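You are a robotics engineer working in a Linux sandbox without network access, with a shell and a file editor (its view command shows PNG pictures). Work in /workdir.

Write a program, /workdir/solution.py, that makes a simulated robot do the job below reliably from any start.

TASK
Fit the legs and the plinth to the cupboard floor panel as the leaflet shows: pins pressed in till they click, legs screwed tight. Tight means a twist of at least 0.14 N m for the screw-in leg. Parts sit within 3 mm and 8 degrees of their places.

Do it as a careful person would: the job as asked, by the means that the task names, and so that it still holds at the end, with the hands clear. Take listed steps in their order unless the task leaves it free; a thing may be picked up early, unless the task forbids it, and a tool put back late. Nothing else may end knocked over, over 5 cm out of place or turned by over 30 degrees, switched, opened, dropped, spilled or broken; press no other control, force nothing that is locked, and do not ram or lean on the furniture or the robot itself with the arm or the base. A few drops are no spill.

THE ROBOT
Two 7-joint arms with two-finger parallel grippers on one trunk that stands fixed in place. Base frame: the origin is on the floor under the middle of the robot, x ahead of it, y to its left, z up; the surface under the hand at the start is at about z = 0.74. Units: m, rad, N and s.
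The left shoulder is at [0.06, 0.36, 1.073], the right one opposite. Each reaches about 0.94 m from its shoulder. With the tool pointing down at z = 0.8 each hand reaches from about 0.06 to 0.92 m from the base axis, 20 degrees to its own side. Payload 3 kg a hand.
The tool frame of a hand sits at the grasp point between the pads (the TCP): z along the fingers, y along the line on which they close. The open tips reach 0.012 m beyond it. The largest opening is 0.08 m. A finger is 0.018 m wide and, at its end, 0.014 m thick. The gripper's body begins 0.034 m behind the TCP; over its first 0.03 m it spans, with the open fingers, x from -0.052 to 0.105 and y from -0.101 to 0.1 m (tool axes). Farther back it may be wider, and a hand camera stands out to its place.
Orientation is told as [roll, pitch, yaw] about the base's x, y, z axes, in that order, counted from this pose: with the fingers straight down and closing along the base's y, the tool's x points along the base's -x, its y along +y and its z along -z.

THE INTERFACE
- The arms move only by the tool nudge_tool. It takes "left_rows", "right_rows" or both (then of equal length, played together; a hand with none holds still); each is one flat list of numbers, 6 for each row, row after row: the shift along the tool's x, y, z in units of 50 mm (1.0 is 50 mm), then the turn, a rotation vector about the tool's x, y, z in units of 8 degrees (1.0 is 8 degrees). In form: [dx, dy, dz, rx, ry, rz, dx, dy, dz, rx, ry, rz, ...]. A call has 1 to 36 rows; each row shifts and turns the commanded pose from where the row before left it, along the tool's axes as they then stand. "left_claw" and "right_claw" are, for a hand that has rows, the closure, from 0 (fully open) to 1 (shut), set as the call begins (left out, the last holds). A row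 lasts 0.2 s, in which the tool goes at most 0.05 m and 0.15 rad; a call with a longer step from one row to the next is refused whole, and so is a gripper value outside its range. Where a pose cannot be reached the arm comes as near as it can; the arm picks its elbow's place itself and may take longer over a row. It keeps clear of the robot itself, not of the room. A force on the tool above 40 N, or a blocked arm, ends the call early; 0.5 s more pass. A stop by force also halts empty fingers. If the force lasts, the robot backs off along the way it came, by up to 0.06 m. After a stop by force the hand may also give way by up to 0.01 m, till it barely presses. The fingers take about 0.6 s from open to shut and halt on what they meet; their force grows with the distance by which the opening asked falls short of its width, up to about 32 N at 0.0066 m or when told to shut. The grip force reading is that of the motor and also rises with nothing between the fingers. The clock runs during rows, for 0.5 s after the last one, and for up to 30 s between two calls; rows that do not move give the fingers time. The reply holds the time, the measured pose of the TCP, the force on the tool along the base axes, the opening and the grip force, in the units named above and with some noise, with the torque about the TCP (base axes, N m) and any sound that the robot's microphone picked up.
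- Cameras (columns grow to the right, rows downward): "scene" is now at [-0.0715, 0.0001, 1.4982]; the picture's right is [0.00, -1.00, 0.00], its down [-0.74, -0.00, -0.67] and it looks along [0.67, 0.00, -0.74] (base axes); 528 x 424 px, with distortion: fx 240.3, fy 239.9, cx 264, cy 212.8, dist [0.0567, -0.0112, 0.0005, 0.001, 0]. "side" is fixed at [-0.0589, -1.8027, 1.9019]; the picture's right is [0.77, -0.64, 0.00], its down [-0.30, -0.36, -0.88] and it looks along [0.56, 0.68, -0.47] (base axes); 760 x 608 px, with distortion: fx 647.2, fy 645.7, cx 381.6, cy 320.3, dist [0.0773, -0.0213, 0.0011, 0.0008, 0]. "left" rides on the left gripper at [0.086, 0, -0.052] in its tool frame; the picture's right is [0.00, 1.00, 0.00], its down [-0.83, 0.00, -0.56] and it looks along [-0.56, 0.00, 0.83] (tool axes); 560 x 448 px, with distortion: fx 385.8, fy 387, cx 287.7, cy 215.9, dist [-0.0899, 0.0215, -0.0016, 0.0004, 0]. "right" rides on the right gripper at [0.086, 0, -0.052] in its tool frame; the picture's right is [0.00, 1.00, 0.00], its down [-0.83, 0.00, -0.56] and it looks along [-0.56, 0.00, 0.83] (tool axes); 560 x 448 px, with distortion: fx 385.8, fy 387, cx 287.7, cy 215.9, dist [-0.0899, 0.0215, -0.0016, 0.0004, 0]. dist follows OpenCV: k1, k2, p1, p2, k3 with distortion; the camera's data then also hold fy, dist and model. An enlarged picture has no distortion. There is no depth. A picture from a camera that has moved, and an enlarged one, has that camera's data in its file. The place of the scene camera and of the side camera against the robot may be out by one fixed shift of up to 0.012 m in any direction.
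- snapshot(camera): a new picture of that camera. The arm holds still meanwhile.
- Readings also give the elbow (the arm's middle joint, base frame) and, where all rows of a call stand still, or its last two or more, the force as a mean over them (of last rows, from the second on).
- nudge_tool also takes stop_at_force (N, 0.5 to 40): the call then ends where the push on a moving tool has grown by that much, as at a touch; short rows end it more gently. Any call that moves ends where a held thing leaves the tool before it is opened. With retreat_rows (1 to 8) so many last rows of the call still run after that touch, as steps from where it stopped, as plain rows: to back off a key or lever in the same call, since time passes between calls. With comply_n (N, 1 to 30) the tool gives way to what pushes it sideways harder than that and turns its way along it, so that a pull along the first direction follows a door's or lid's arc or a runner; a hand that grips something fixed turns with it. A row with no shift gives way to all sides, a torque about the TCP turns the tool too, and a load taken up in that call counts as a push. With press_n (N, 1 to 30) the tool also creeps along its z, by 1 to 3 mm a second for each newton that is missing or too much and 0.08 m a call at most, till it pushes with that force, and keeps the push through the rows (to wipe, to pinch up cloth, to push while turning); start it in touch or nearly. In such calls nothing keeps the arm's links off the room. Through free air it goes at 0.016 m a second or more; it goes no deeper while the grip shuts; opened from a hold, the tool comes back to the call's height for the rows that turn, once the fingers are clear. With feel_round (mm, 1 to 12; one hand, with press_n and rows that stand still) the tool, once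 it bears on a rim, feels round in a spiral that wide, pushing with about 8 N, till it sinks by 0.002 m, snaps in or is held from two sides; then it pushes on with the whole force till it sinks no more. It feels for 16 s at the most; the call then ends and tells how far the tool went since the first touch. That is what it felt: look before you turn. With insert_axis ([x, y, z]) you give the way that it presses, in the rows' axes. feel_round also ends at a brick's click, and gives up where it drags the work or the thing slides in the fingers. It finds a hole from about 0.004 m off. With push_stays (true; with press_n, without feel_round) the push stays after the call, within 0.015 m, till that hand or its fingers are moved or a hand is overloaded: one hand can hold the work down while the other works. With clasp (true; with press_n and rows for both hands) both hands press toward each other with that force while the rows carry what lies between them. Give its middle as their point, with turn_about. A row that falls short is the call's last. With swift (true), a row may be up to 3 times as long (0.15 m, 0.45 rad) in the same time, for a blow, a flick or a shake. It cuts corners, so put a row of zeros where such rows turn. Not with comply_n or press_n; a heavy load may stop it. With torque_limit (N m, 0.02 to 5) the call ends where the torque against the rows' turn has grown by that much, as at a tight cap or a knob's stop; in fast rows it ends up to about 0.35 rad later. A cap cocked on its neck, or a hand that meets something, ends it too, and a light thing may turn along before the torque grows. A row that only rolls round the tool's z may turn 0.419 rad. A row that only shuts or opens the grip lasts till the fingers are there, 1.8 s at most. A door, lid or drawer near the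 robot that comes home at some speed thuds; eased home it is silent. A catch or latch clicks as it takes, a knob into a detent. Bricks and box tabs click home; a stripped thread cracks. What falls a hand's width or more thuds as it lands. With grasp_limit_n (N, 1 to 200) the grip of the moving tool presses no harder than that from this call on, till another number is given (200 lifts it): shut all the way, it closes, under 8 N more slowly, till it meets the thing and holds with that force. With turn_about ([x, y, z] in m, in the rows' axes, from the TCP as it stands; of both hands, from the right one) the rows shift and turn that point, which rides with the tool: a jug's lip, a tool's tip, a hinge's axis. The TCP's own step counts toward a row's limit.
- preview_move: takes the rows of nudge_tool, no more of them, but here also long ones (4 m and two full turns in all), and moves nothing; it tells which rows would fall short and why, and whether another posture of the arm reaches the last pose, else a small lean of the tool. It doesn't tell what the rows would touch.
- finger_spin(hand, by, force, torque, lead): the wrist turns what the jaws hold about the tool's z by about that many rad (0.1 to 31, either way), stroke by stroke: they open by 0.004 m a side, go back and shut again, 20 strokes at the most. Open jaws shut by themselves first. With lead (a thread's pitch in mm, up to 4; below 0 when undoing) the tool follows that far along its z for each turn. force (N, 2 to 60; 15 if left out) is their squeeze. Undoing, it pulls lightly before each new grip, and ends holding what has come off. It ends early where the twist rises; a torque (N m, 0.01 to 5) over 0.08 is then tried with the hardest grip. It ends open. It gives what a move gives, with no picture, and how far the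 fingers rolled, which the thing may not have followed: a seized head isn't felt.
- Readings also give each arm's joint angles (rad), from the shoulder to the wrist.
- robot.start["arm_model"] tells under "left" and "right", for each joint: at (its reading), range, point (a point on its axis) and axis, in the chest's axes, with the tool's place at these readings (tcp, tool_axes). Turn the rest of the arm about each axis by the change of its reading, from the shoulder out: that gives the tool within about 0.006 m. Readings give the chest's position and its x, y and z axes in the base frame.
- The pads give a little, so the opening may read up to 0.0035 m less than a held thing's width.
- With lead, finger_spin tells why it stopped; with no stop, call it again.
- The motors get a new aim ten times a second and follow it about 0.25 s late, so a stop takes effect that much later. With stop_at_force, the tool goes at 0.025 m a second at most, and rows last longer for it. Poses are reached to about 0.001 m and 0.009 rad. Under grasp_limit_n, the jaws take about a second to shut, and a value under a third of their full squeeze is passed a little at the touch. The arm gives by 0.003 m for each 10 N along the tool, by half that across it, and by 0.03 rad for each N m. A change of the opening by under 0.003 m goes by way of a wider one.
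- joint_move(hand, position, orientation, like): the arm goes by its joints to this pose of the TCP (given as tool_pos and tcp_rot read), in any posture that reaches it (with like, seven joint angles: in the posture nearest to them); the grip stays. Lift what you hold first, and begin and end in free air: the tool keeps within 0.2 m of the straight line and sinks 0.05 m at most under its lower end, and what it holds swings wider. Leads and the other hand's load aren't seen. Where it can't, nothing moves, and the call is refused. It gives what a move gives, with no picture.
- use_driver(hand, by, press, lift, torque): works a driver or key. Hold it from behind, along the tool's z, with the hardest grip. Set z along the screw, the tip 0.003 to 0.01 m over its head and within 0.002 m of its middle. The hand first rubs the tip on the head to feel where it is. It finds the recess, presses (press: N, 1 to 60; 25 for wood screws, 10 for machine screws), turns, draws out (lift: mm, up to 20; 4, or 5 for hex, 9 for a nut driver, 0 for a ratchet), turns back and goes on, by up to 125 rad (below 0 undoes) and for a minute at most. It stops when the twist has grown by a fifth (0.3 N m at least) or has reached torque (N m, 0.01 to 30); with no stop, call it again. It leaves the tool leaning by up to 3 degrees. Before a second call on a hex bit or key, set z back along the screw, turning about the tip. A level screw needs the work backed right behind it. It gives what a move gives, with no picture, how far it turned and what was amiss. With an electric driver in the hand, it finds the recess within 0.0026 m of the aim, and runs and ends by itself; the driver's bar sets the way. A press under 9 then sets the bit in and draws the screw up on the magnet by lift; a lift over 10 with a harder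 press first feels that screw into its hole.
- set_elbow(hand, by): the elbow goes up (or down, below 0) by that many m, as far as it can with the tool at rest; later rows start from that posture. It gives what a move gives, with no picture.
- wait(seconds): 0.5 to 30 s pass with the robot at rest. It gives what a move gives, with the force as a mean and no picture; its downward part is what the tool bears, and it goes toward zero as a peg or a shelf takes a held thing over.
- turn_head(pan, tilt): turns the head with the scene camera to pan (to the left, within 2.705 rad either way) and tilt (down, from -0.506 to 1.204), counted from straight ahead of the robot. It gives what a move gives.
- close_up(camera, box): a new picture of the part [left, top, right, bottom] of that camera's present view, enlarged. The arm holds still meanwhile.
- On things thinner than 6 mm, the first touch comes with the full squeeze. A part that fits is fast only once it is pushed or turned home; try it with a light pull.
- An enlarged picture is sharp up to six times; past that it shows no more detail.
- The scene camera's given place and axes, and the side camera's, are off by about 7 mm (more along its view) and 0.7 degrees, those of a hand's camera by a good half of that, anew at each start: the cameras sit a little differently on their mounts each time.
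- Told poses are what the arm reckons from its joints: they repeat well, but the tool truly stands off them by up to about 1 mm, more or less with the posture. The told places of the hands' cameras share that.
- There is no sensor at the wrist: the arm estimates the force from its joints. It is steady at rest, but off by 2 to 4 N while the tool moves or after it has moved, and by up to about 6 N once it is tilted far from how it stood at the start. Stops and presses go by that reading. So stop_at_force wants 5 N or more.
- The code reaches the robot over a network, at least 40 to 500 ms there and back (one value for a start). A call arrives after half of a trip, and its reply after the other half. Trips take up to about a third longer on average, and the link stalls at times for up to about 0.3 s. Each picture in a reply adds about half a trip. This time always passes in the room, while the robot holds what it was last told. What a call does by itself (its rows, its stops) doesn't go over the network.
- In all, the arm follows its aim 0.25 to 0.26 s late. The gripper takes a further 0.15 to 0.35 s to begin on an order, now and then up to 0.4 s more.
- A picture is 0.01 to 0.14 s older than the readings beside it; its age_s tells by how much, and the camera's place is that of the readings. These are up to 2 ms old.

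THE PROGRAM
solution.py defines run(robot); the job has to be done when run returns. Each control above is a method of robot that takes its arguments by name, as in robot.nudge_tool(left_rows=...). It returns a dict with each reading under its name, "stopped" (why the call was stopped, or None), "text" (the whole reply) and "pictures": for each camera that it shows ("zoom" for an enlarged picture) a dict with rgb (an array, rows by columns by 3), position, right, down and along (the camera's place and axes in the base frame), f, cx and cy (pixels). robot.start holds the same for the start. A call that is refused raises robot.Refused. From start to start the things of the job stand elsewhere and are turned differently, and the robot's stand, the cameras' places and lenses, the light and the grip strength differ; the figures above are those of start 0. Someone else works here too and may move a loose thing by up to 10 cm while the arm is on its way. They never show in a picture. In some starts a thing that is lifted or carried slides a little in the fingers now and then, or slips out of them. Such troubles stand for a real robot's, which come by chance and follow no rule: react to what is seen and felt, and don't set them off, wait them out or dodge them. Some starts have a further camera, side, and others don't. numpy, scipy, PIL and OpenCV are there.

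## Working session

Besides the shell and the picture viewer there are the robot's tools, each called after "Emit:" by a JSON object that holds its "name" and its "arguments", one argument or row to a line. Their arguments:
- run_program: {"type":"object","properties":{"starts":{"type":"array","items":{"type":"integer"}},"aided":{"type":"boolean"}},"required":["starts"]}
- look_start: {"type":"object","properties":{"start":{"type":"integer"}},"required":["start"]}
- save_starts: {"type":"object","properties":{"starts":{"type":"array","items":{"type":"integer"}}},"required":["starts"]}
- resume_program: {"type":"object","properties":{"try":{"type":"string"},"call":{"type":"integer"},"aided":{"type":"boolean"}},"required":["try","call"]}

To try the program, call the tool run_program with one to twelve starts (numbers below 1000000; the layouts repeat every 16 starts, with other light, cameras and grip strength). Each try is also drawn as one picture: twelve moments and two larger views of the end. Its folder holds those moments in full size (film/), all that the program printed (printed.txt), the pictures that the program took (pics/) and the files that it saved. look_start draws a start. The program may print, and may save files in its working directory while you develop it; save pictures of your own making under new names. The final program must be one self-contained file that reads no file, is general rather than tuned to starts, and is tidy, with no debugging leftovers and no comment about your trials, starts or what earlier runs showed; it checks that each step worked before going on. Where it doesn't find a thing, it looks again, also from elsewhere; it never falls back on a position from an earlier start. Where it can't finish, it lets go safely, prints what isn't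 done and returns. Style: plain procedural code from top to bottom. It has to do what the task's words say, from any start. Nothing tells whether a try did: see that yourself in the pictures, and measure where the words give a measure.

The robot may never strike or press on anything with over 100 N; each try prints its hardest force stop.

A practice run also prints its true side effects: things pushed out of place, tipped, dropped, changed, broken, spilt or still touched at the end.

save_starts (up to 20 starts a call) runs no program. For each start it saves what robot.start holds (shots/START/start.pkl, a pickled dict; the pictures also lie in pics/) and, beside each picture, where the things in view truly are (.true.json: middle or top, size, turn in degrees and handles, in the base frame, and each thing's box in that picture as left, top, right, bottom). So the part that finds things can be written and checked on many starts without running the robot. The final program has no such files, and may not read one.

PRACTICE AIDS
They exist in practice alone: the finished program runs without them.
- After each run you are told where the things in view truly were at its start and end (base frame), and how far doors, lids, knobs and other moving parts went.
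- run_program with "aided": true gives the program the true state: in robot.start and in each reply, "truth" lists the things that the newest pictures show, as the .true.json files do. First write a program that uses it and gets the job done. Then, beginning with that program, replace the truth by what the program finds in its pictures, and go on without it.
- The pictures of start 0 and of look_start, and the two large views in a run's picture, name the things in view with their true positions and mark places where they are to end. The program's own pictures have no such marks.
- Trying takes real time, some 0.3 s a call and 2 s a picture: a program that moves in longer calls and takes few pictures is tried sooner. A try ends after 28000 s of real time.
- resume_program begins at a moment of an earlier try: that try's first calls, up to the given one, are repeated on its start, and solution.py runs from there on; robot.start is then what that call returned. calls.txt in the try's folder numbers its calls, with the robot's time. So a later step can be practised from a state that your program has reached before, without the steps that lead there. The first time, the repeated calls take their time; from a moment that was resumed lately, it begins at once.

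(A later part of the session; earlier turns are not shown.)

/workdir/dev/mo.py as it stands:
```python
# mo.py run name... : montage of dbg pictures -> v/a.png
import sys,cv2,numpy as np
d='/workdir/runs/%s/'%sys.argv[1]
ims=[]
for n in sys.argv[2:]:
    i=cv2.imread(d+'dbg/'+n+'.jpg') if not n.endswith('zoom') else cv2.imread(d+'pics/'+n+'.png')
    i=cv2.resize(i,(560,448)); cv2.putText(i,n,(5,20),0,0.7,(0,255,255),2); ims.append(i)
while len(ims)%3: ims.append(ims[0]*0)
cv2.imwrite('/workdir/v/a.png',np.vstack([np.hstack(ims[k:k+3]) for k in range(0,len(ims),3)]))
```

View /workdir/v/a.png

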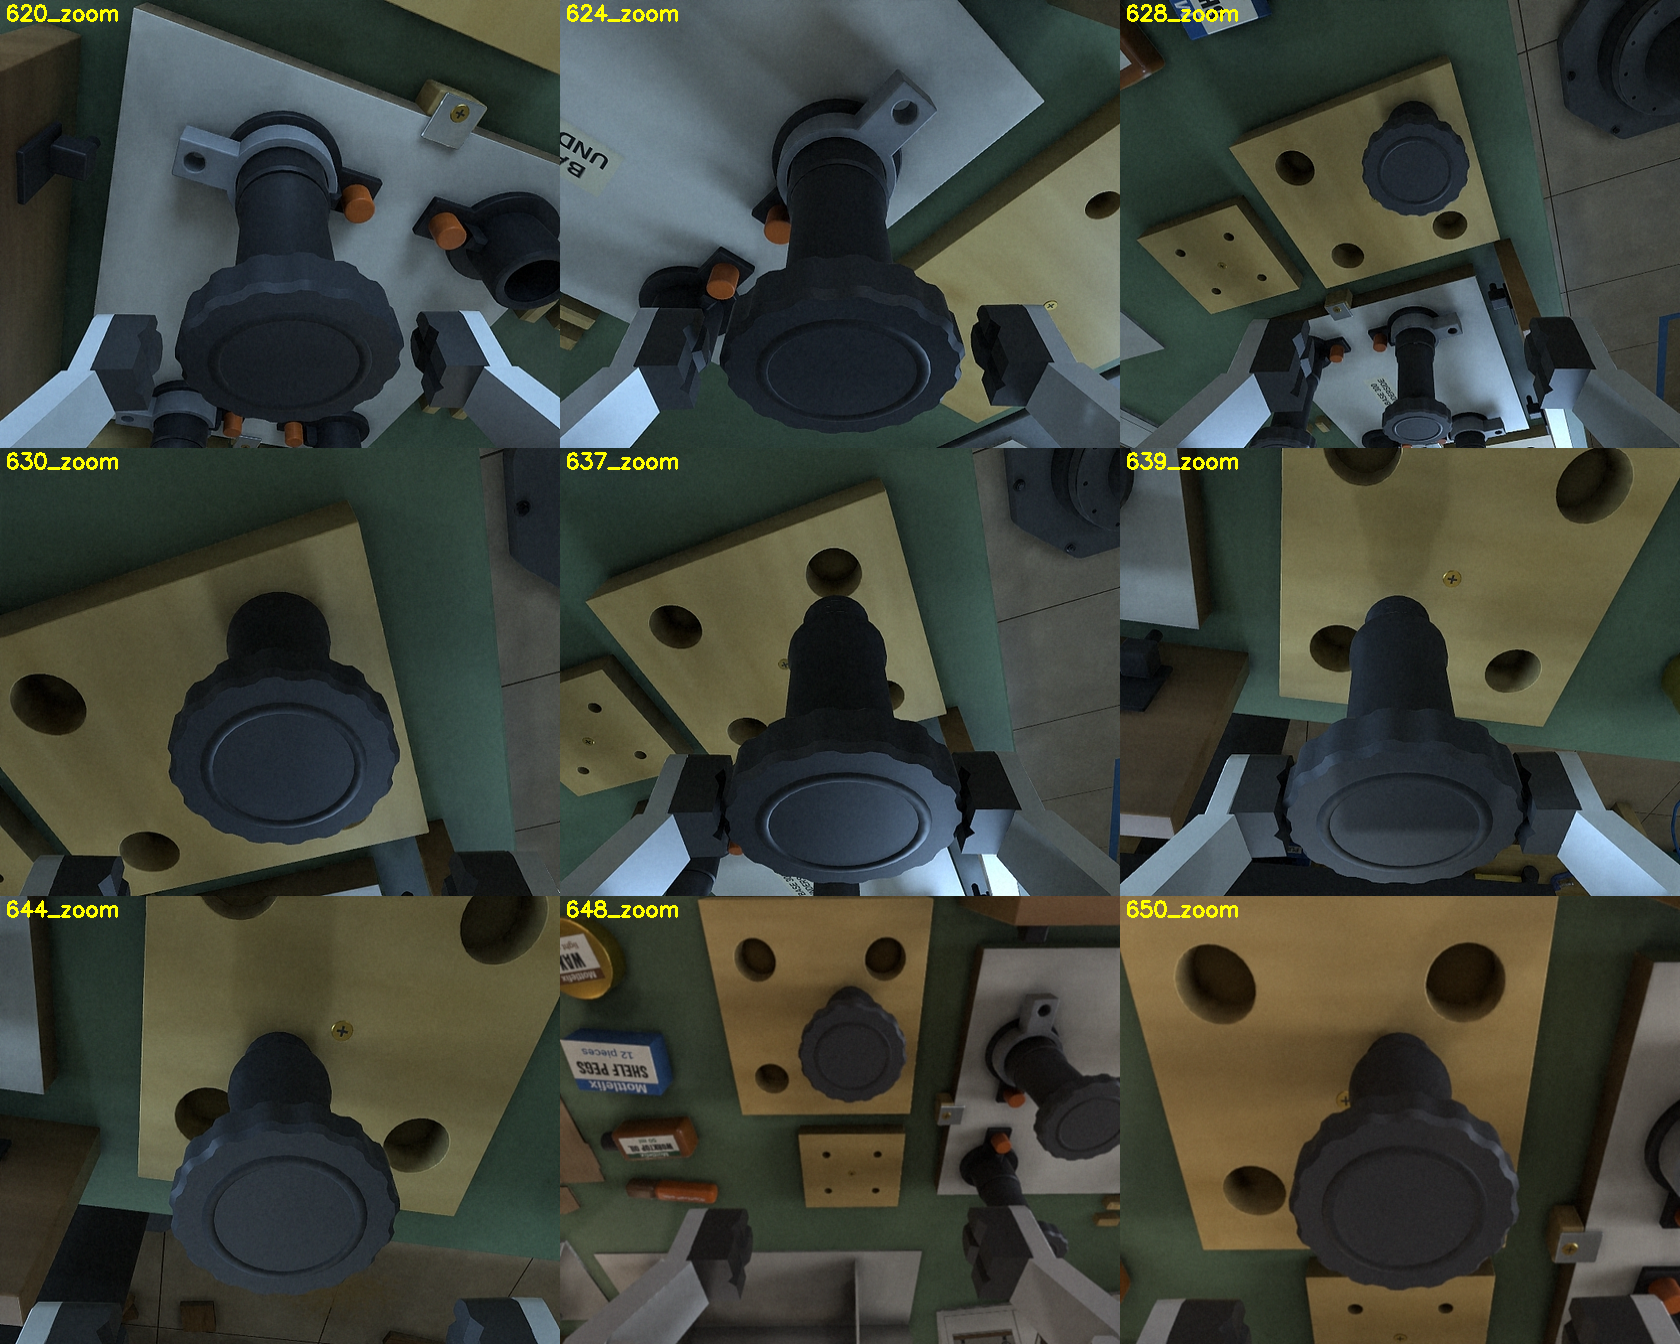

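```bash
cd /workdir && ls runs/034_start76/pics | grep png | awk '$0>"670"' | head -40 | tr '\n' ' '; python dev/mo.py 034_start76 $(ls runs/034_start76/pics | grep png | awk '$0>"676"' | head -12 | sed 's/.png//')
```

```text
672_zoom.png 674_zoom.png 687_zoom.png 689_zoom.png 692_zoom.png 694_zoom.png 696_zoom.png 699_zoom.png 705_zoom.png 707_zoom.png 709_zoom.png 711_zoom.png 713_zoom.png 716_zoom.png 718_zoom.png 720_zoom.png 722_zoom.png 724_zoom.png 726_zoom.png 728_zoom.png 731_zoom.png 733_zoom.png 735_zoom.png 738_zoom.png 740_zoom.png 743_zoom.png 746_zoom.png 748_zoom.png 750_zoom.png 752_zoom.png 754_zoom.png 756_zoom.png 759_zoom.png 761_zoom.png 763_zoom.png 766_zoom.png 768_zoom.png 771_zoom.png 773_zoom.png 775_zoom.png 
```

View /workdir/v/a.png

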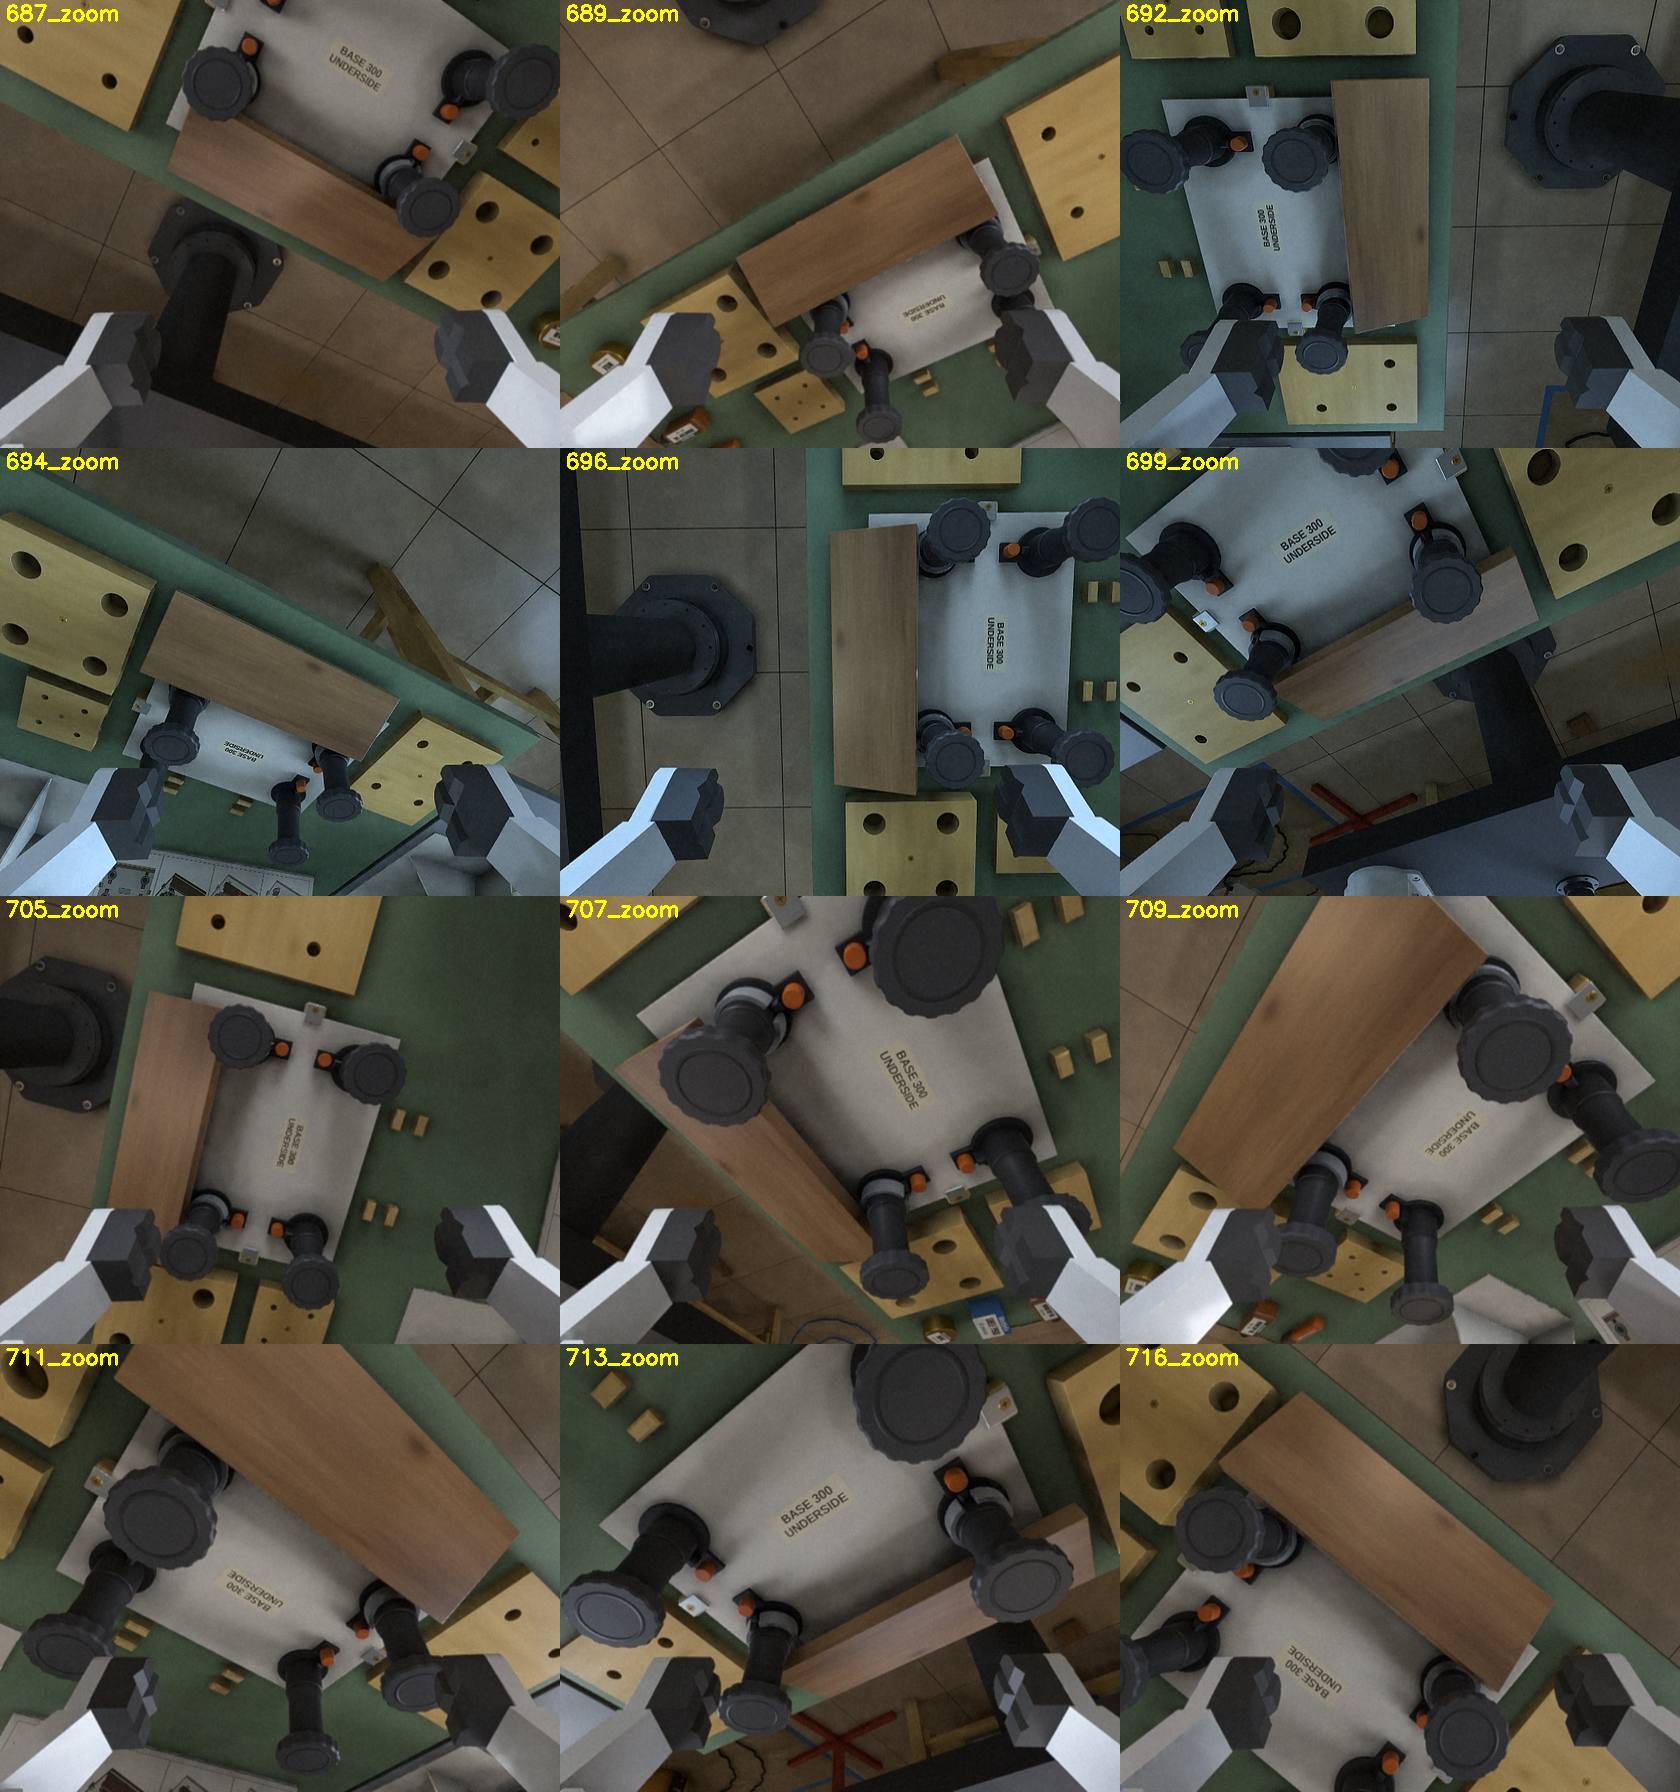

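```bash
cd /workdir && cp -r src dev/src_034 && cat src/c_arm.py src/g_find.py src/j_survey.py
```

```text
# ---------------------------------------------------------------- the arms: reach, paths and calls

DOWNWARD = turn(1, np.pi)


def told_tool(reply, hand):
    axes = Rotation.from_euler("xyz", reply[hand + "_tcp_rot"]).as_matrix() @ DOWNWARD[:3, :3]
    return pose(reply[hand + "_tool_pos"], axes)


def told_camera(picture):
    u, _, vt = np.linalg.svd(np.c_[picture["right"], picture["down"], picture["along"]])
    return pose(picture["position"], u @ vt)


def make_arm(robot, hand):
    start, model = robot.start, robot.start["arm_model"][hand]
    chest = pose(start["chest position"], np.array(start["chest axes"]).T)
    tool = told_tool(start, hand)
    return Record(robot=robot, hand=hand, tool=tool, aim=tool, joints=np.array(start[hand + "_joint angles"]),
                  opening=start[hand + "_opening"], force=np.zeros(3), held=None, grip=None, width=0, resting=False,
                  lens=inverse(tool) @ told_camera(start["pictures"][hand]), picture=start["pictures"][hand],
                  mount=np.eye(4), bench=np.eye(4), white=np.zeros(3),
                  at=np.array(model["at"]), limits=np.array(model["range"]),
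                  points=carry(chest, model["point"]), axes=unit(np.array(model["axis"]) @ chest[:3, :3].T),
                  tool_at=chest @ pose(model["tcp"], np.array(model["tool_axes"]).T))


def forward(arm, joints):
    """For many sets of joint angles: the tool's poses, and each joint's place and axis."""
    n = len(joints)
    R, p = np.tile(np.eye(3), (n, 1, 1)), np.zeros((n, 3))
    places, axes = np.zeros((n, 7, 3)), np.zeros((n, 7, 3))
    for i in range(7):
        places[:, i], axes[:, i] = R @ arm.points[i] + p, R @ arm.axes[i]
        K = np.cross(np.eye(3), arm.axes[i])
        angle = (joints[:, i] - arm.at[i])[:, None, None]
        R = R @ (np.eye(3) + np.sin(angle) * K + (1 - np.cos(angle)) * (K @ K))
        p = places[:, i] - R @ arm.points[i]
    tools = np.tile(np.eye(4), (n, 1, 1))
    tools[:, :3, :3], tools[:, :3, 3] = R @ arm.tool_at[:3, :3], R @ arm.tool_at[:3, 3] + p
    return tools, places, axes


def lean_and_yaw(tools):
    """Split orientations into a yaw of the downward tool and the lean (a rotation vector) that follows it."""
    z = tools[..., :3, 2]
    lean = unit(np.cross(-UP, z)) * np.arccos(np.clip(-z[..., 2:], -1, 1))
    x = Rotation.from_rotvec(-lean).apply(np.array(tools[..., :3, 0]))
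    return lean, np.arctan2(-x[..., 1], -x[..., 0])


def bearing(arm, tools):
    """The direction from the shoulder to the wrist."""
    wrist = tools[..., :3, 3] - 0.2 * tools[..., :3, 2] - arm.points[0]
    return np.arctan2(wrist[..., 1], wrist[..., 0])


def solve_joints(arm, tools):
    """Joint angles (elbow up, wrist not flipped) for many tool poses, and how easy each is: below 0 it is too hard."""
    low, high = arm.limits.T
    swing = bearing(arm, tools) - bearing(arm, arm.tool_at)
    roll = lean_and_yaw(tools)[1] - lean_and_yaw(arm.tool_at)[1] - swing
    joints = np.tile(arm.at, (len(tools), 1))
    joints[:, 0] += np.sign(arm.axes[0, 2]) * swing
    middle = (low[6] + high[6]) / 2
    joints[:, 6] = middle + wrapped(joints[:, 6] + np.sign(arm.axes[6, 2]) * roll - middle)
    give = np.array([1, 1, 0.25, 1, 1, 1, 1])
    for _ in range(22):
        now, places, axes = forward(arm, joints)
        error = np.c_[tools[:, :3, 3] - now[:, :3, 3],
                      0.3 * Rotation.from_matrix(tools[:, :3, :3] @ now[:, :3, :3].transpose(0, 2, 1)).as_rotvec()]
        J = np.concatenate([np.cross(axes, now[:, None, :3, 3] - places), 0.3 * axes], axis=2) * give[:, None]
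        change = give * (J @ np.linalg.solve(J.transpose(0, 2, 1) @ J + 2e-4 * np.eye(6), error[..., None]))[..., 0]
        joints = joints + change / np.maximum(abs(change).max(axis=1, keepdims=True) / 0.4, 1)
        joints[:, 3] = np.clip(joints[:, 3], 0.55, high[3] + 0.2)
    ease = np.minimum(joints - low, high - joints).min(axis=1) - 0.12
    ease = np.min([ease, joints[:, 3] - 0.72, joints[:, 5]], axis=0)
    return joints, np.where(np.linalg.norm(error, axis=1) < 1 * MM, ease, -1.0)


def reach_path(arm, stops, step=0.045):
    """Tool poses from the present aim through the stops, resting at each and rolling as the wrist's range allows."""
    tools = np.array([arm.aim] + list(stops))
    leans, yaws = lean_and_yaw(tools)
    rolls = np.r_[arm.joints[6], solve_joints(arm, tools[1:])[0][:, 6]] * np.sign(arm.axes[6, 2])
    path = []
    for i in range(len(stops)):
        yaw = wrapped(yaws[i + 1] - yaws[i])
        if abs(yaw) > 0.5:
            expected = rolls[i + 1] - rolls[i] + bearing(arm, tools[i + 1]) - bearing(arm, tools[i])
            yaw = expected + wrapped(yaw - expected)
        shift, lean = tools[i + 1, :3, 3] - tools[i, :3, 3], leans[i + 1] - leans[i]
        count = int(max(np.linalg.norm(shift) / step, (abs(yaw) + np.linalg.norm(lean)) / 0.14)) + 1
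        for s in np.arange(1, count + 1) / count:
            path.append(step_pose(np.r_[tools[i, :3, 3] + s * shift, leans[i] + s * lean])
                        @ turn(2, yaws[i] + s * yaw) @ DOWNWARD)
        if i + 1 < len(stops) and count > 1:
            path.append(path[-1])
    return path


def as_rows(start, path):
    steps = [pose_step(inverse(a) @ b) for a, b in zip([start] + path, path)]
    return [float(x) for d in steps for x in np.r_[d[:3] / 0.05, d[3:] / (8 * DEG)]]


def note_tool(arm, tool):
    arm.tool = tool
    if arm.held:
        arm.held.pose = inverse(arm.bench) @ tool @ arm.grip


def take_readings(arm, reply):
    note_tool(arm, told_tool(reply, arm.hand))
    arm.joints, arm.force = np.array(reply[arm.hand + "_joint angles"]), np.array(reply[arm.hand + "_wrist_force"])
    arm.opening = reply[arm.hand + "_opening"]
    return reply


def pose_gap(a, b):
    """The distance and the angle between two poses."""
    d = pose_step(inverse(a) @ b)
    return np.linalg.norm(d[:3]), np.linalg.norm(d[3:])


def follow(arm, path, claw=None, **options):
    """Send the tool along a path (told base frame) and keep track of the pose that the robot is left aiming at."""
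    if claw is not None:
        options[arm.hand + "_claw"] = float(np.clip(claw, 0, 1))
    for k in range(0, len(path), 36):
        part = path[k:k + 36]
        reply = take_readings(arm, arm.robot.nudge_tool(**{arm.hand + "_rows": as_rows(arm.aim, part)}, **options))
        if "now the measured one" in reply["text"] or "out of reach" in reply["text"]:
            arm.aim = arm.tool
        elif reply["stopped"]:
            way = unit(part[-1][:3, 3] - arm.aim[:3, 3])
            nearest = min([arm.aim] + part, key=lambda T: pose_gap(T, arm.tool)[0])
            arm.aim = shifted(nearest, way * (way @ (arm.tool[:3, 3] - nearest[:3, 3])))
        else:
            arm.aim = part[-1]
            continue
        break
    return reply


# ---------------------------------------------------------------- finding parts by their colour and outline

WINDOW = 96
AZIMUTHS = np.arange(36) * 10 * DEG
COMPASS = np.array([[np.cos(a), np.sin(a)] for a in spread(0, 2 * np.pi, np.pi / 10)], np.float32)


def colour_mask(tones, colour):
    """Where a picture, scaled so that the panel's white is 1, has that colour."""
    value = tones.mean(axis=2)
    r, g, b = (tones / (value[..., None] + 0.04)).transpose(2, 0, 1)
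    plain = (g - (r + b) / 2 < 0.08) & (r - b < 0.16 + 0.6 * np.maximum(0.5 - value, 0)) | (value < 0.09)
    mask = {"dark": plain & (value < 0.55), "grey": plain & (value < 0.8), "orange": r - g > 0.47,
            "oak": (r - g > 0.1) & (r - b > 0.25) & (g - b < 1.43 * (r - g)),
            "green": (g - (r + b) / 2 > 0.08) & (r - g < -0.05)}[colour]
    return cv2.medianBlur(mask.astype(np.uint8), 3)


def window_mask(view, grid, colour):
    """The colour's mask at a grid of pixels; against the white panel, a part is told from its shadow anew."""
    tones = sample(view.tones, grid) / view.arm.white
    mask, value = colour_mask(tones, colour), tones.mean(axis=2)
    panel = ranges([(Record(solids=PANEL.solids, cuts=[]), np.eye(4))], view, grid[1::3, 1::3])
    panel = cv2.resize(panel, mask.shape[::-1], interpolation=cv2.INTER_NEAREST) < 9
    if colour == "dark" and panel.mean() > 0.2:
        shade = np.clip(200 * np.sqrt(value), 0, 255).astype(np.uint8)
        mask[panel & (shade > max(cv2.threshold(shade[panel], 0, 1, cv2.THRESH_OTSU)[0], 105))] = 0
    if colour == "grey" and panel.mean() > 0.1:
        warmth = cv2.blur((tones[..., 0] - tones[..., 2]) / (value + 0.04), (3, 3))
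        cool = np.median(warmth[panel]) - warmth > np.where(mask, 0.035, 0.07)
        mask[panel & (value > 0.3)] = cool[panel & (value > 0.3)]
    return mask


def pixel_grid(columns, rows):
    return np.stack(np.meshgrid(np.arange(columns), np.arange(rows)), -1)


def signed_gap(mask):
    """Each pixel's distance from the mask's border; below 0 inside."""
    gap = cv2.distanceTransform(1 - mask, cv2.DIST_L2, 3) - cv2.distanceTransform(mask, cv2.DIST_L2, 3)
    return np.clip(gap - 0.5 * np.sign(gap), -200, 200)


def ranges(scene, view, uv):
    """How deep in the view the rays through these pixels first meet one of the shapes."""
    rays = np.c_[(uv.reshape(-1, 2) - view.centre) / view.f, np.ones(uv.size // 2)]
    depth = np.full(len(rays), 9.0)
    for shape, T in scene:
        eye = inverse(T) @ view.camera
        start, ways = eye[None, :3, 3], rays @ eye[:3, :3].T
        cuts = [ray_span(c, start, ways) for c in shape.cuts]
        for s in shape.solids:
            enter, leave = ray_span(s, start, ways)
            through = leave - enter - sum(np.maximum(np.minimum(leave, b) - np.maximum(enter, a), 0) for a, b in cuts)
            depth = np.where((through > 0.2 * MM) & (enter > 0), np.minimum(depth, enter), depth)
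    return depth.reshape(uv.shape[:-1])


def centre_of(thing):
    return carry(thing.pose, thing.kind.middle)


def screens_near(things, place, reach):
    """The shapes that may hide what is at a place: the things near it, and last the jig."""
    near = [t for t in things if np.linalg.norm(centre_of(t) - place) < t.kind.radius + reach + 0.05]
    return [(t.kind, t.pose) for t in near] + [(JIG, np.eye(4))]


def windows_on(place, span, colour, views, things, count=6):
    """Cut-outs round a place from the views that show it best, with the colour's border and what is in the way."""
    windows = []
    *screens, jig = screens_near(things, place, span)
    for view in views:
        q = carry(inverse(view.camera), place)
        if q[2] < 0.02 or not in_frame(view, to_pixels(view, q), -0.5 * span * view.f / q[2]):
            continue
        pitch = 2 * span * view.f / q[2] / WINDOW
        corner = to_pixels(view, q) - pitch * WINDOW / 2
        grid = corner + pitch * pixel_grid(WINDOW, WINDOW)
        coarse = grid[1::3, 1::3]
        blind = ~in_frame(view, coarse) | (ranges(screens + [(view.fingers, view.tool)], view, coarse) < 9)
        depth = np.where(ndimage.binary_dilation(blind), 0, ranges([jig], view, coarse))
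        gap = cv2.GaussianBlur(signed_gap(window_mask(view, grid, colour)), (0, 0), 0.7)
        maps = np.dstack([gap, *np.gradient(gap)[::-1], np.kron(depth, np.ones((3, 3)))]).astype(np.float32)
        worth = (depth[8:-8, 8:-8] > q[2]).mean() / np.sqrt(max(pitch, 1) / pitch)
        windows.append(Record(view=view, f=view.f / pitch, centre=(view.centre - corner) / pitch,
                              maps=maps, grid=coarse, worth=worth))
    return sorted((w for w in windows if w.worth > 0.03), key=lambda w: -w.worth)[:count]


def outline_terms(kind, poses, windows):
    """For many poses: how far the outermost points lie off the colour's border, which of them show, and the slopes."""
    gaps, shown, slopes = [], [], []
    for w in windows:
        seen_as = (inverse(w.view.camera) @ poses).astype(np.float32)
        q = kind.corners @ seen_as[:, :3, :3].transpose(0, 2, 1) + seen_as[:, None, :3, 3]
        q[..., 2] = np.maximum(q[..., 2], 0.03)
        outermost = (COMPASS @ (q[..., :2] / q[..., 2:]).transpose(0, 2, 1)).argmax(axis=2)
        q = np.take_along_axis(q, outermost[..., None], axis=1)
        found = sample(w.maps, to_pixels(w, q))
        normal = unit(found[..., 1:3] + 0.2 * COMPASS)
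        slope = w.f / q[..., 2:] * np.dstack([normal, -(normal * q[..., :2]).sum(axis=2) / q[..., 2]])
        own = slope @ seen_as[:, :3, :3]
        gaps.append(found[..., 0])
        shown.append(q[..., 2] < found[..., 3] + 3 * MM)
        slopes.append(np.dstack([own, np.cross(kind.corners[outermost] - kind.middle, own)]))
    return np.hstack(gaps), np.hstack(shown), np.hstack(slopes)


def outline_match(gaps, shown, width=1.5):
    """The share of the outline that lies on the colour's border; what is hidden counts a little against it."""
    met = (shown * np.exp(-0.5 * (gaps / width) ** 2)).sum(axis=1) - (shown & (gaps > 3 * width)).sum(axis=1)
    return met / (shown.sum(axis=1) + 0.3 * (~shown).sum(axis=1) + 3)


def buried(kind, poses, rock):
    """What it costs poses that they reach into something solid."""
    return 0.3 * np.clip(sunk(rock, poses, kind.skin[::len(kind.skin) // 100]) / (5 * MM) - 0.6, 0, 1)


def fit_outlines(kind, poses, windows, rock):
    """Move many rough poses till their outlines lie on the colour's border; gives the best unlike ones."""
    damping = np.diag(1 / np.r_[[0.12 * kind.radius] * 3, [0.14] * 3] ** 2)
    for width in (10, 8, 7, 6, 5, 4, 4, 3, 3, 2.5, 2, 2, 2, 1.5, 1.5):
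        gaps, shown, slopes = outline_terms(kind, poses, windows)
        keep = np.argsort(buried(kind, poses, rock) - outline_match(gaps, shown, width))
        keep = keep[:max(int(len(poses) * (0.75 if width < 7 else 1)), 24)]
        poses, gaps, shown, slopes = poses[keep], gaps[keep], shown[keep], slopes[keep]
        weight = shown / (1 + (gaps / width) ** 2) ** np.where(gaps > 0, 0.7, 2) / width ** 2
        weighted = slopes.transpose(0, 2, 1) * weight[:, None]
        step = -np.linalg.solve(weighted.astype(float) @ slopes + damping, weighted @ gaps[..., None])[..., 0]
        middles = (poses[:, :3, :3] @ (kind.middle + step[:, :3])[..., None])[..., 0] + poses[:, :3, 3]
        poses[:, :3, :3] = poses[:, :3, :3] @ Rotation.from_rotvec(step[:, 3:]).as_matrix()
        poses[:, :3, 3] = middles - poses[:, :3, :3] @ kind.middle
    match = outline_match(*outline_terms(kind, poses, windows)[:2]) - buried(kind, poses, rock)
    best = []
    for i in np.argsort(-match):
        if match[i] > max(match.max() - 0.12, 0.25) and all(mismatch(kind, poses[i], T)[1] > 20 * DEG for T in best):
            best.append(poses[i])
    return best[:3]


def mismatch(kind, A, B):
    """The distance and the angle between two poses of a part, leaving out a round part's turn about its axis."""
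    return np.linalg.norm(A[:3, 3] - B[:3, 3]), angle_between(A[:3, 2], B[:3, 2]) if kind.round else pose_gap(A, B)[1]


def likeness(kind, T, windows):
    """By how much the part's colour fills its outline more than the rim round it, and how much of it is shown."""
    inside, around, whole = [], [], 0
    for w in windows:
        own, gap, depth = ranges([(kind.body, T)], w.view, w.grid), w.maps[1::3, 1::3, 0], w.maps[1::3, 1::3, 3]
        covered = own < 9
        rim = ndimage.binary_dilation(covered, iterations=2) & ~covered
        inside.append(gap[covered & (own < depth + 2 * MM)] < 1)
        around.append(gap[rim & (depth > 0)] < -1)
        whole += covered.sum()
    inside, around = np.concatenate(inside), np.concatenate(around)
    return inside.sum() / (len(inside) + 1) - 1.5 * around.sum() / (len(around) + 1), len(inside) / (whole + 1)


def lug_darkness(T, views):
    """From -1 to 1: how dark the views are where the plinth's lugs would show."""
    votes = [0.0]
    for view in views:
        lugs = np.array([[10, y, 33] for y in (105, -105)]) * MM
        uv = project(view, carry(T, lugs))
        nearest = ranges([(PLINTH.body, T), (view.fingers, view.tool)], view, uv)
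        shown = in_frame(view, uv) & (nearest > carry(inverse(view.camera) @ T, lugs)[:, 2])
        patches = sample(view.tones, np.tile(uv, (3, 1, 1)).repeat(3, axis=1)) / view.arm.white
        votes += list(2.0 * colour_mask(patches, "dark")[1, 1::3][shown] - 1)
    return np.mean(votes)


def turned_right(kind, T, views, things):
    """Of the poses in which the part's body fills the same room, the one in which its tab or its lugs show best."""
    if kind is PLINTH:
        return max(T, T @ pose([-16 * MM, 0, 0]) @ turn(2, np.pi), key=lambda S: lug_darkness(S, views))
    screens = screens_near(things, carry(T, kind.middle), kind.radius)
    return max((fit_pose(kind, T @ turn(2, yaw), views, (3, 1), screens) for yaw in AZIMUTHS), key=lambda f: f[1])[0]


def sighting(kind, T, windows, things, rock):
    """A part as the windows show it near that pose: fitted to the edges, with a grade (1 at best)."""
    screens = screens_near(things, carry(T, kind.middle), kind.radius)
    reaches = (10, 7, 4) * (kind is PLINTH) + (2.5, 1.5, 1, 0.7)
    T, edges = fit_pose(kind, T, [w.view for w in windows], reaches, screens)
    if kind is CLIP and T[2, 2] < 0:
        T = T @ pose(CLIP.hi * UP) @ turn(0, np.pi)
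    outline = float(outline_match(*outline_terms(kind, T[None], windows)[:2])[0])
    alike, shown = likeness(kind, T, windows)
    grade = 0.3 * outline + 0.3 * edges + 0.4 * alike * min(shown / 0.2, 1) - buried(kind, T[None], rock)[0]
    grade += 0.03 * (T[2, 2] > 0.995) + (0.1 * lug_darkness(T, [w.view for w in windows]) if kind is PLINTH else 0)
    return Record(kind=kind, pose=T, grade=grade, fitted=False, spots=[])


def along_cores(cores, rock):
    """The pose in which the plinth stands along a streak of cores."""
    middle = cores.mean(axis=0)
    along = np.r_[np.linalg.svd(cores[:, :2] - middle[:2], full_matrices=False)[2][0], 0]
    middle += along * np.percentile((cores - middle) @ along, [0.5, 99.5]).mean()
    T = pose(middle) @ turn(2, np.arctan2(along[0], -along[1])) @ pose(-np.array(PLINTH.core[:3]) * MM)
    return shifted(T, sunk(rock, T[None], PLINTH.skin)[0] * UP)


def best_sighting(kind, cores, views, things, rock):
    """The best of all poses that have the part's core at one of these places; a list of one, or of none."""
    pick, core, best = np.random.default_rng(0), np.array(kind.core[:3]) * MM, []
    hints = [along_cores(cores, rock)] if kind is PLINTH and len(cores) > 2 else []
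    for _ in range(3):
        middle = np.mean(cores, axis=0)
        windows = windows_on(middle, max(1.6 * kind.radius, 40 * MM), kind.colour, views, things)
        if not windows:
            return best
        starts = [[pose(pick.choice(cores) - R @ core, R) for R in kind.turns], hints,
                  [pose(middle - R @ core, R) for R in kind.turns if R[2, 2] > 0.99]]
        poses = [T for some in starts if len(some) for T in fit_outlines(kind, np.array(some), windows, rock)]
        poses += [shifted(upright(T), carry(T, core) - carry(upright(T), core)) for T in poses if 0.5 < T[2, 2] < 0.998]
        poses = [T for k, T in enumerate(poses)
                 if not any(np.all(np.less(mismatch(kind, T, S), (1 * MM, 0.04))) for S in poses[:k])] + hints
        floor = best[0].grade + 0.02 if best else 0.3
        best = sorted((sighting(kind, T, windows, things, rock) for T in poses), key=lambda t: -t.grade)[:1]
        if not best or not floor < best[0].grade < (1 if kind is PLINTH else 0.75):
            break
        cores, hints = [carry(best[0].pose, core)], [best[0].pose]
    if best and best[0].grade > 0.45 and not kind.round:
        T = turned_right(kind, best[0].pose, views if kind is PLINTH else [w.view for w in windows], things)
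        best.append(sighting(kind, T, windows, things, rock))
    return sorted(best, key=lambda t: -t.grade)[:1]


def core_places(kinds, views, things, floor, area):
    """Places in the area where all views allow a ball of the kinds' colour as big as a core; the likeliest first."""
    cell, colour, ball = kinds[0].cell, kinds[0].colour, kinds[0].core[3] * MM
    ticks = [np.arange(a, b, cell, dtype=np.float32) for a, b in zip(area.lo, area.hi)]
    points = np.stack(np.meshgrid(*ticks, indexing="ij"), -1).reshape(-1, 3)
    above = points[:, 2] - floor.take(cells(points))
    alive = np.flatnonzero((above > kinds[0].rests[0] * MM) & (above < kinds[0].rests[1] * MM))
    doubt, votes = np.full(len(points), 9.0), np.full(len(points), 0.3)
    doubt[alive] = 0.25
    for view in views:
        mask = window_mask(view, pixel_grid(*view.rgb.shape[1::-1]), colour)
        gap = signed_gap(cv2.morphologyEx(mask, cv2.MORPH_CLOSE, np.ones((5, 5))))
        coarse = np.stack(np.meshgrid(*[np.arange(2, n + 4, 4) for n in gap.shape[::-1]]), -1)
        solid = np.minimum(ndimage.minimum_filter(ranges([(view.fingers, view.tool)], view, coarse), 5),
                           ranges([(JIG, np.eye(4))] + [(t.kind, t.pose) for t in things], view, coarse))
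        q = carry(inverse(view.camera).astype(np.float32), points[alive])
        uv = to_pixels(view, q)
        inside = in_frame(view, uv)
        (u, v), depth = (uv[inside] + 0.5).astype(int).T, q[inside, 2]
        clear = depth < solid[v // 4, u // 4]
        shown = alive[inside][clear]
        doubt[shown] += np.clip((gap[v, u] * depth / view.f + ball) / (1.5 * cell), 0, 1)[clear]
        votes[shown] += 1
        alive = alive[doubt[alive] < 3]
    doubt = np.where(doubt < 3, doubt / votes, 1).reshape([len(t) for t in ticks])
    crowded = ndimage.uniform_filter((doubt < 0.3) * 1.0, int(3 * kinds[0].radius / cell))
    rank = (ndimage.uniform_filter(doubt, 3) + 3 * crowded).ravel()
    chosen = np.flatnonzero(doubt < 0.3)
    return points[chosen[np.argsort(rank[chosen])]].astype(float)


def find_parts(world, kinds, views, area=WORK_AREA):
    """Parts of these kinds (all of one colour) that the views show in the area and that are not known yet."""
    things, found = world.things, []
    wanted = {k.name: k.count - sum(t.kind is k for t in things) for k in kinds}
    floor = np.minimum(heights_with(world, things), np.where(world.ground > 10 * MM, -1, 35 * MM))
    places = core_places(kinds, views, things, floor, area)
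    for t in things:
        places = places[shape_gap(t.kind.body, carry(inverse(t.pose), places)) > 2 * MM]
    support, rock = widened(floor, 12 * MM), bedrock(things)
    for _ in range(30):
        if not len(places) or all(sum(t.kind is k and t.grade > 0.6 for t in found) >= wanted[k.name] for k in kinds):
            break
        spent = np.linalg.norm(places - places[0], axis=1) < 0.6 * kinds[0].radius
        cores = places[spent]
        for _ in range(4 if kinds[0] is PLINTH else 0):
            cores = places[np.linalg.norm(places - cores.mean(axis=0), axis=1) < PLINTH.radius]
        seen = [t for k in kinds for t in best_sighting(k, cores, views, things + found, rock)]
        best = max((t for t in seen if sunk(support, t.pose[None], t.kind.skin)[0] > -8 * MM),
                   key=lambda t: t.grade, default=None)
        if best and best.grade > (0.6 if best.kind is PLINTH else 0.45):
            found.append(best)
            spent |= shape_gap(best.kind, carry(inverse(best.pose), places)) < 12 * MM
        places = places[~spent]
    found.sort(key=lambda t: -t.grade)
    return found


# ---------------------------------------------------------------- keeping track of the parts

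def find_bench(world):
    """Look for the panel on the table in front of the robot; it gives the bench frame."""
    for x, y in ((0.6, 0.05), (0.6, 0.25), (0.6, -0.15), (0.45, 0.05), (0.72, 0.05)):
        for arm in world.arms:
            arm.bench = pose([x, y, 0.74 - TABLE])
        for view in look(world, world.arms[:1], np.zeros(3), 0.42, -100 * DEG, 0):
            T, fit = locate_panel(view, 0.0)
            if fit > 0.6:
                for arm in world.arms:
                    arm.bench = arm.bench @ T
                return
    raise Setback("the panel isn't to be seen")


def survey(world, twist=0):
    """Views of the whole bench; each hand takes the panel and its own side, from all round."""
    views = []
    for arm, side in zip(world.arms, (1, -1)):
        stations = [(0, 40 * side, 420, -100 * side, 0)]
        stations += [(-40 * side, 0, 310, yaw, 34) for yaw in (-160, -90, 0, 90)[::side]]
        stations += [(-130, 0, 330, 0, 0) if side > 0 else (210, 0, 330, -160, 0)]
        stations += [(150, 260 * side, 330, yaw, 22) for yaw in (-150, -30, 90)]
        stations += [(-100, 260 * side, 330, yaw, 22) for yaw in (90, -30, -150)]
        for x, y, distance, yaw, lean in stations:
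            views += look(world, [arm], np.array([x, y, 0]) * MM, distance * MM, yaw * DEG + twist, lean * DEG)
    return views


def missing(world, kind):
    return kind.count - sum(t.kind is kind for t in world.things)


def take_stock(world, views, area=WORK_AREA):
    """Add the missing parts that these views show. Tells whether all are known now."""
    for kinds in ([PLINTH], [LEG, SOCKET], [CLIP], [PIN]):
        found = find_parts(world, kinds, views, area) if views and any(missing(world, k) for k in kinds) else []
        for kind in kinds:
            world.things += [t for t in found if t.kind is kind][:missing(world, kind)]
    world.ghosts = [g for g in world.ghosts if missing(world, g.kind) and not any(
        t.kind is g.kind and np.linalg.norm(centre_of(t) - centre_of(g)) < t.kind.radius for t in world.things)]
    return not any(missing(world, kind) for kind in KINDS)


def forget(world, thing, dropped=False):
    """Strike a part off the list, and note where to look for it; till it is found, the hands keep off its old place."""
    world.things = [t for t in world.things if t is not thing]
    world.ghosts += [] if dropped else [thing]
    world.trails.append(thing)


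def believed(world, thing):
    """Whether the part has been missed at its place before and was found there all the same: it just shows badly."""
    return any(np.linalg.norm(centre_of(thing) - place) < 4 * MM for place in world.missed)


def review(world, views):
    """Forget the loose parts that near views should show, but don't."""
    for thing in [t for t in world.things if not t.fitted and all(t is not arm.held for arm in world.arms)]:
        place, others = centre_of(thing), [t for t in world.things if t is not thing]
        near = [v for v in views if np.linalg.norm(v.camera[:3, 3] - place) < 0.4]
        windows = windows_on(place, max(1.6 * thing.kind.radius, 40 * MM), thing.kind.colour, near, others)
        alike, shown = likeness(thing.kind, thing.pose, windows) if windows else (0, 0)
        if shown > 0.5 and alike < 0.3 and not believed(world, thing):
            world.missed.append(place)
            forget(world, thing)


def search(world):
    """Look from several sides for the parts that have been lost sight of."""
    while world.trails:
        place, views = np.clip(centre_of(world.trails[0]), WORK_AREA.lo, WORK_AREA.hi) * [1, 1, 0], []
        reach = 0.12 + world.trails[0].kind.radius
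        area = Record(lo=np.maximum(place - reach, WORK_AREA.lo), hi=np.minimum(place + reach, WORK_AREA.hi))
        for ways in (((-150, 22), (-30, 22), (90, 22)), ((30, 34), (-90, 5), (150, 34))):
            for yaw, lean in ways:
                views += look(world, world.arms, place, 0.15 + reach, yaw * DEG, lean * DEG)
            review(world, views)
            if take_stock(world, views, area):
                world.trails = []
                return
        world.trails = [t for t in world.trails[1:] if missing(world, t.kind)]


def refit(world, thing, T, views, frame, spreads, reaches=(4, 2.5, 1.5, 1, 0.7)):
    """The part's pose in fresh views, near where it is thought to be, and a grade for how well it shows there."""
    kind, viewers = thing.kind, [v.arm for v in views]
    others = [t for t in world.things if t is not thing]
    others += [Record(kind=hand_shape(a.opening), pose=tool_of(a)) for a in world.arms
               if not a.resting and any(a is not viewer for viewer in viewers)]
    screens = screens_near(others, carry(T, kind.middle), kind.radius)
    T, edges = fit_pose(kind, T, views, reaches, screens, firmness(T, frame, spreads))
    windows = windows_on(carry(T, kind.middle), max(1.6 * kind.radius, 30 * MM), kind.colour, views[-1:], others)
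    alike, shown = likeness(kind, T, windows) if windows else (0, 0)
    weight = min(shown / 0.3, 1)
    return T, max((edges + weight * alike) / (1 + weight), 0 if kind is PIN else edges - 0.12)


def best_fit(fits, favour):
    """The pose with the best grade; the first is the expected one, and is favoured by that much."""
    return max([(fits[0][0], fits[0][1] + favour)] + fits[1:], key=lambda fit: fit[1])


def confirm(world, thing, T, views):
    """Note the part's exact pose from fresh views; if it isn't there, it has to be looked for."""
    spreads = (3, 3, 0.7, 0.5, 0.5, 5) if T[2, 2] > 0.999 else (3, 3, 1.5, 2, 2, 5)
    T, grade = refit(world, thing, T, views, pose(carry(T, thing.kind.middle)), spreads)
    if grade < (0.4 if believed(world, thing) else 0.5):
        world.missed.append(centre_of(thing))
        forget(world, thing)
        raise Setback("a %s isn't where it was" % thing.kind.name)
    thing.pose = T
    if grade < 0.75 and thing.kind in (SOCKET, CLIP):
        turned = turned_right(thing.kind, T, views, [t for t in world.things if t is not thing])
        if pose_gap(T, turned)[1] > 12 * DEG and refit(world, thing, turned, views, turned, spreads)[1] > grade + 0.08:
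            thing.pose = turned
            raise Setback("a %s lies turned otherwise than it seemed" % thing.kind.name)
    return T
```

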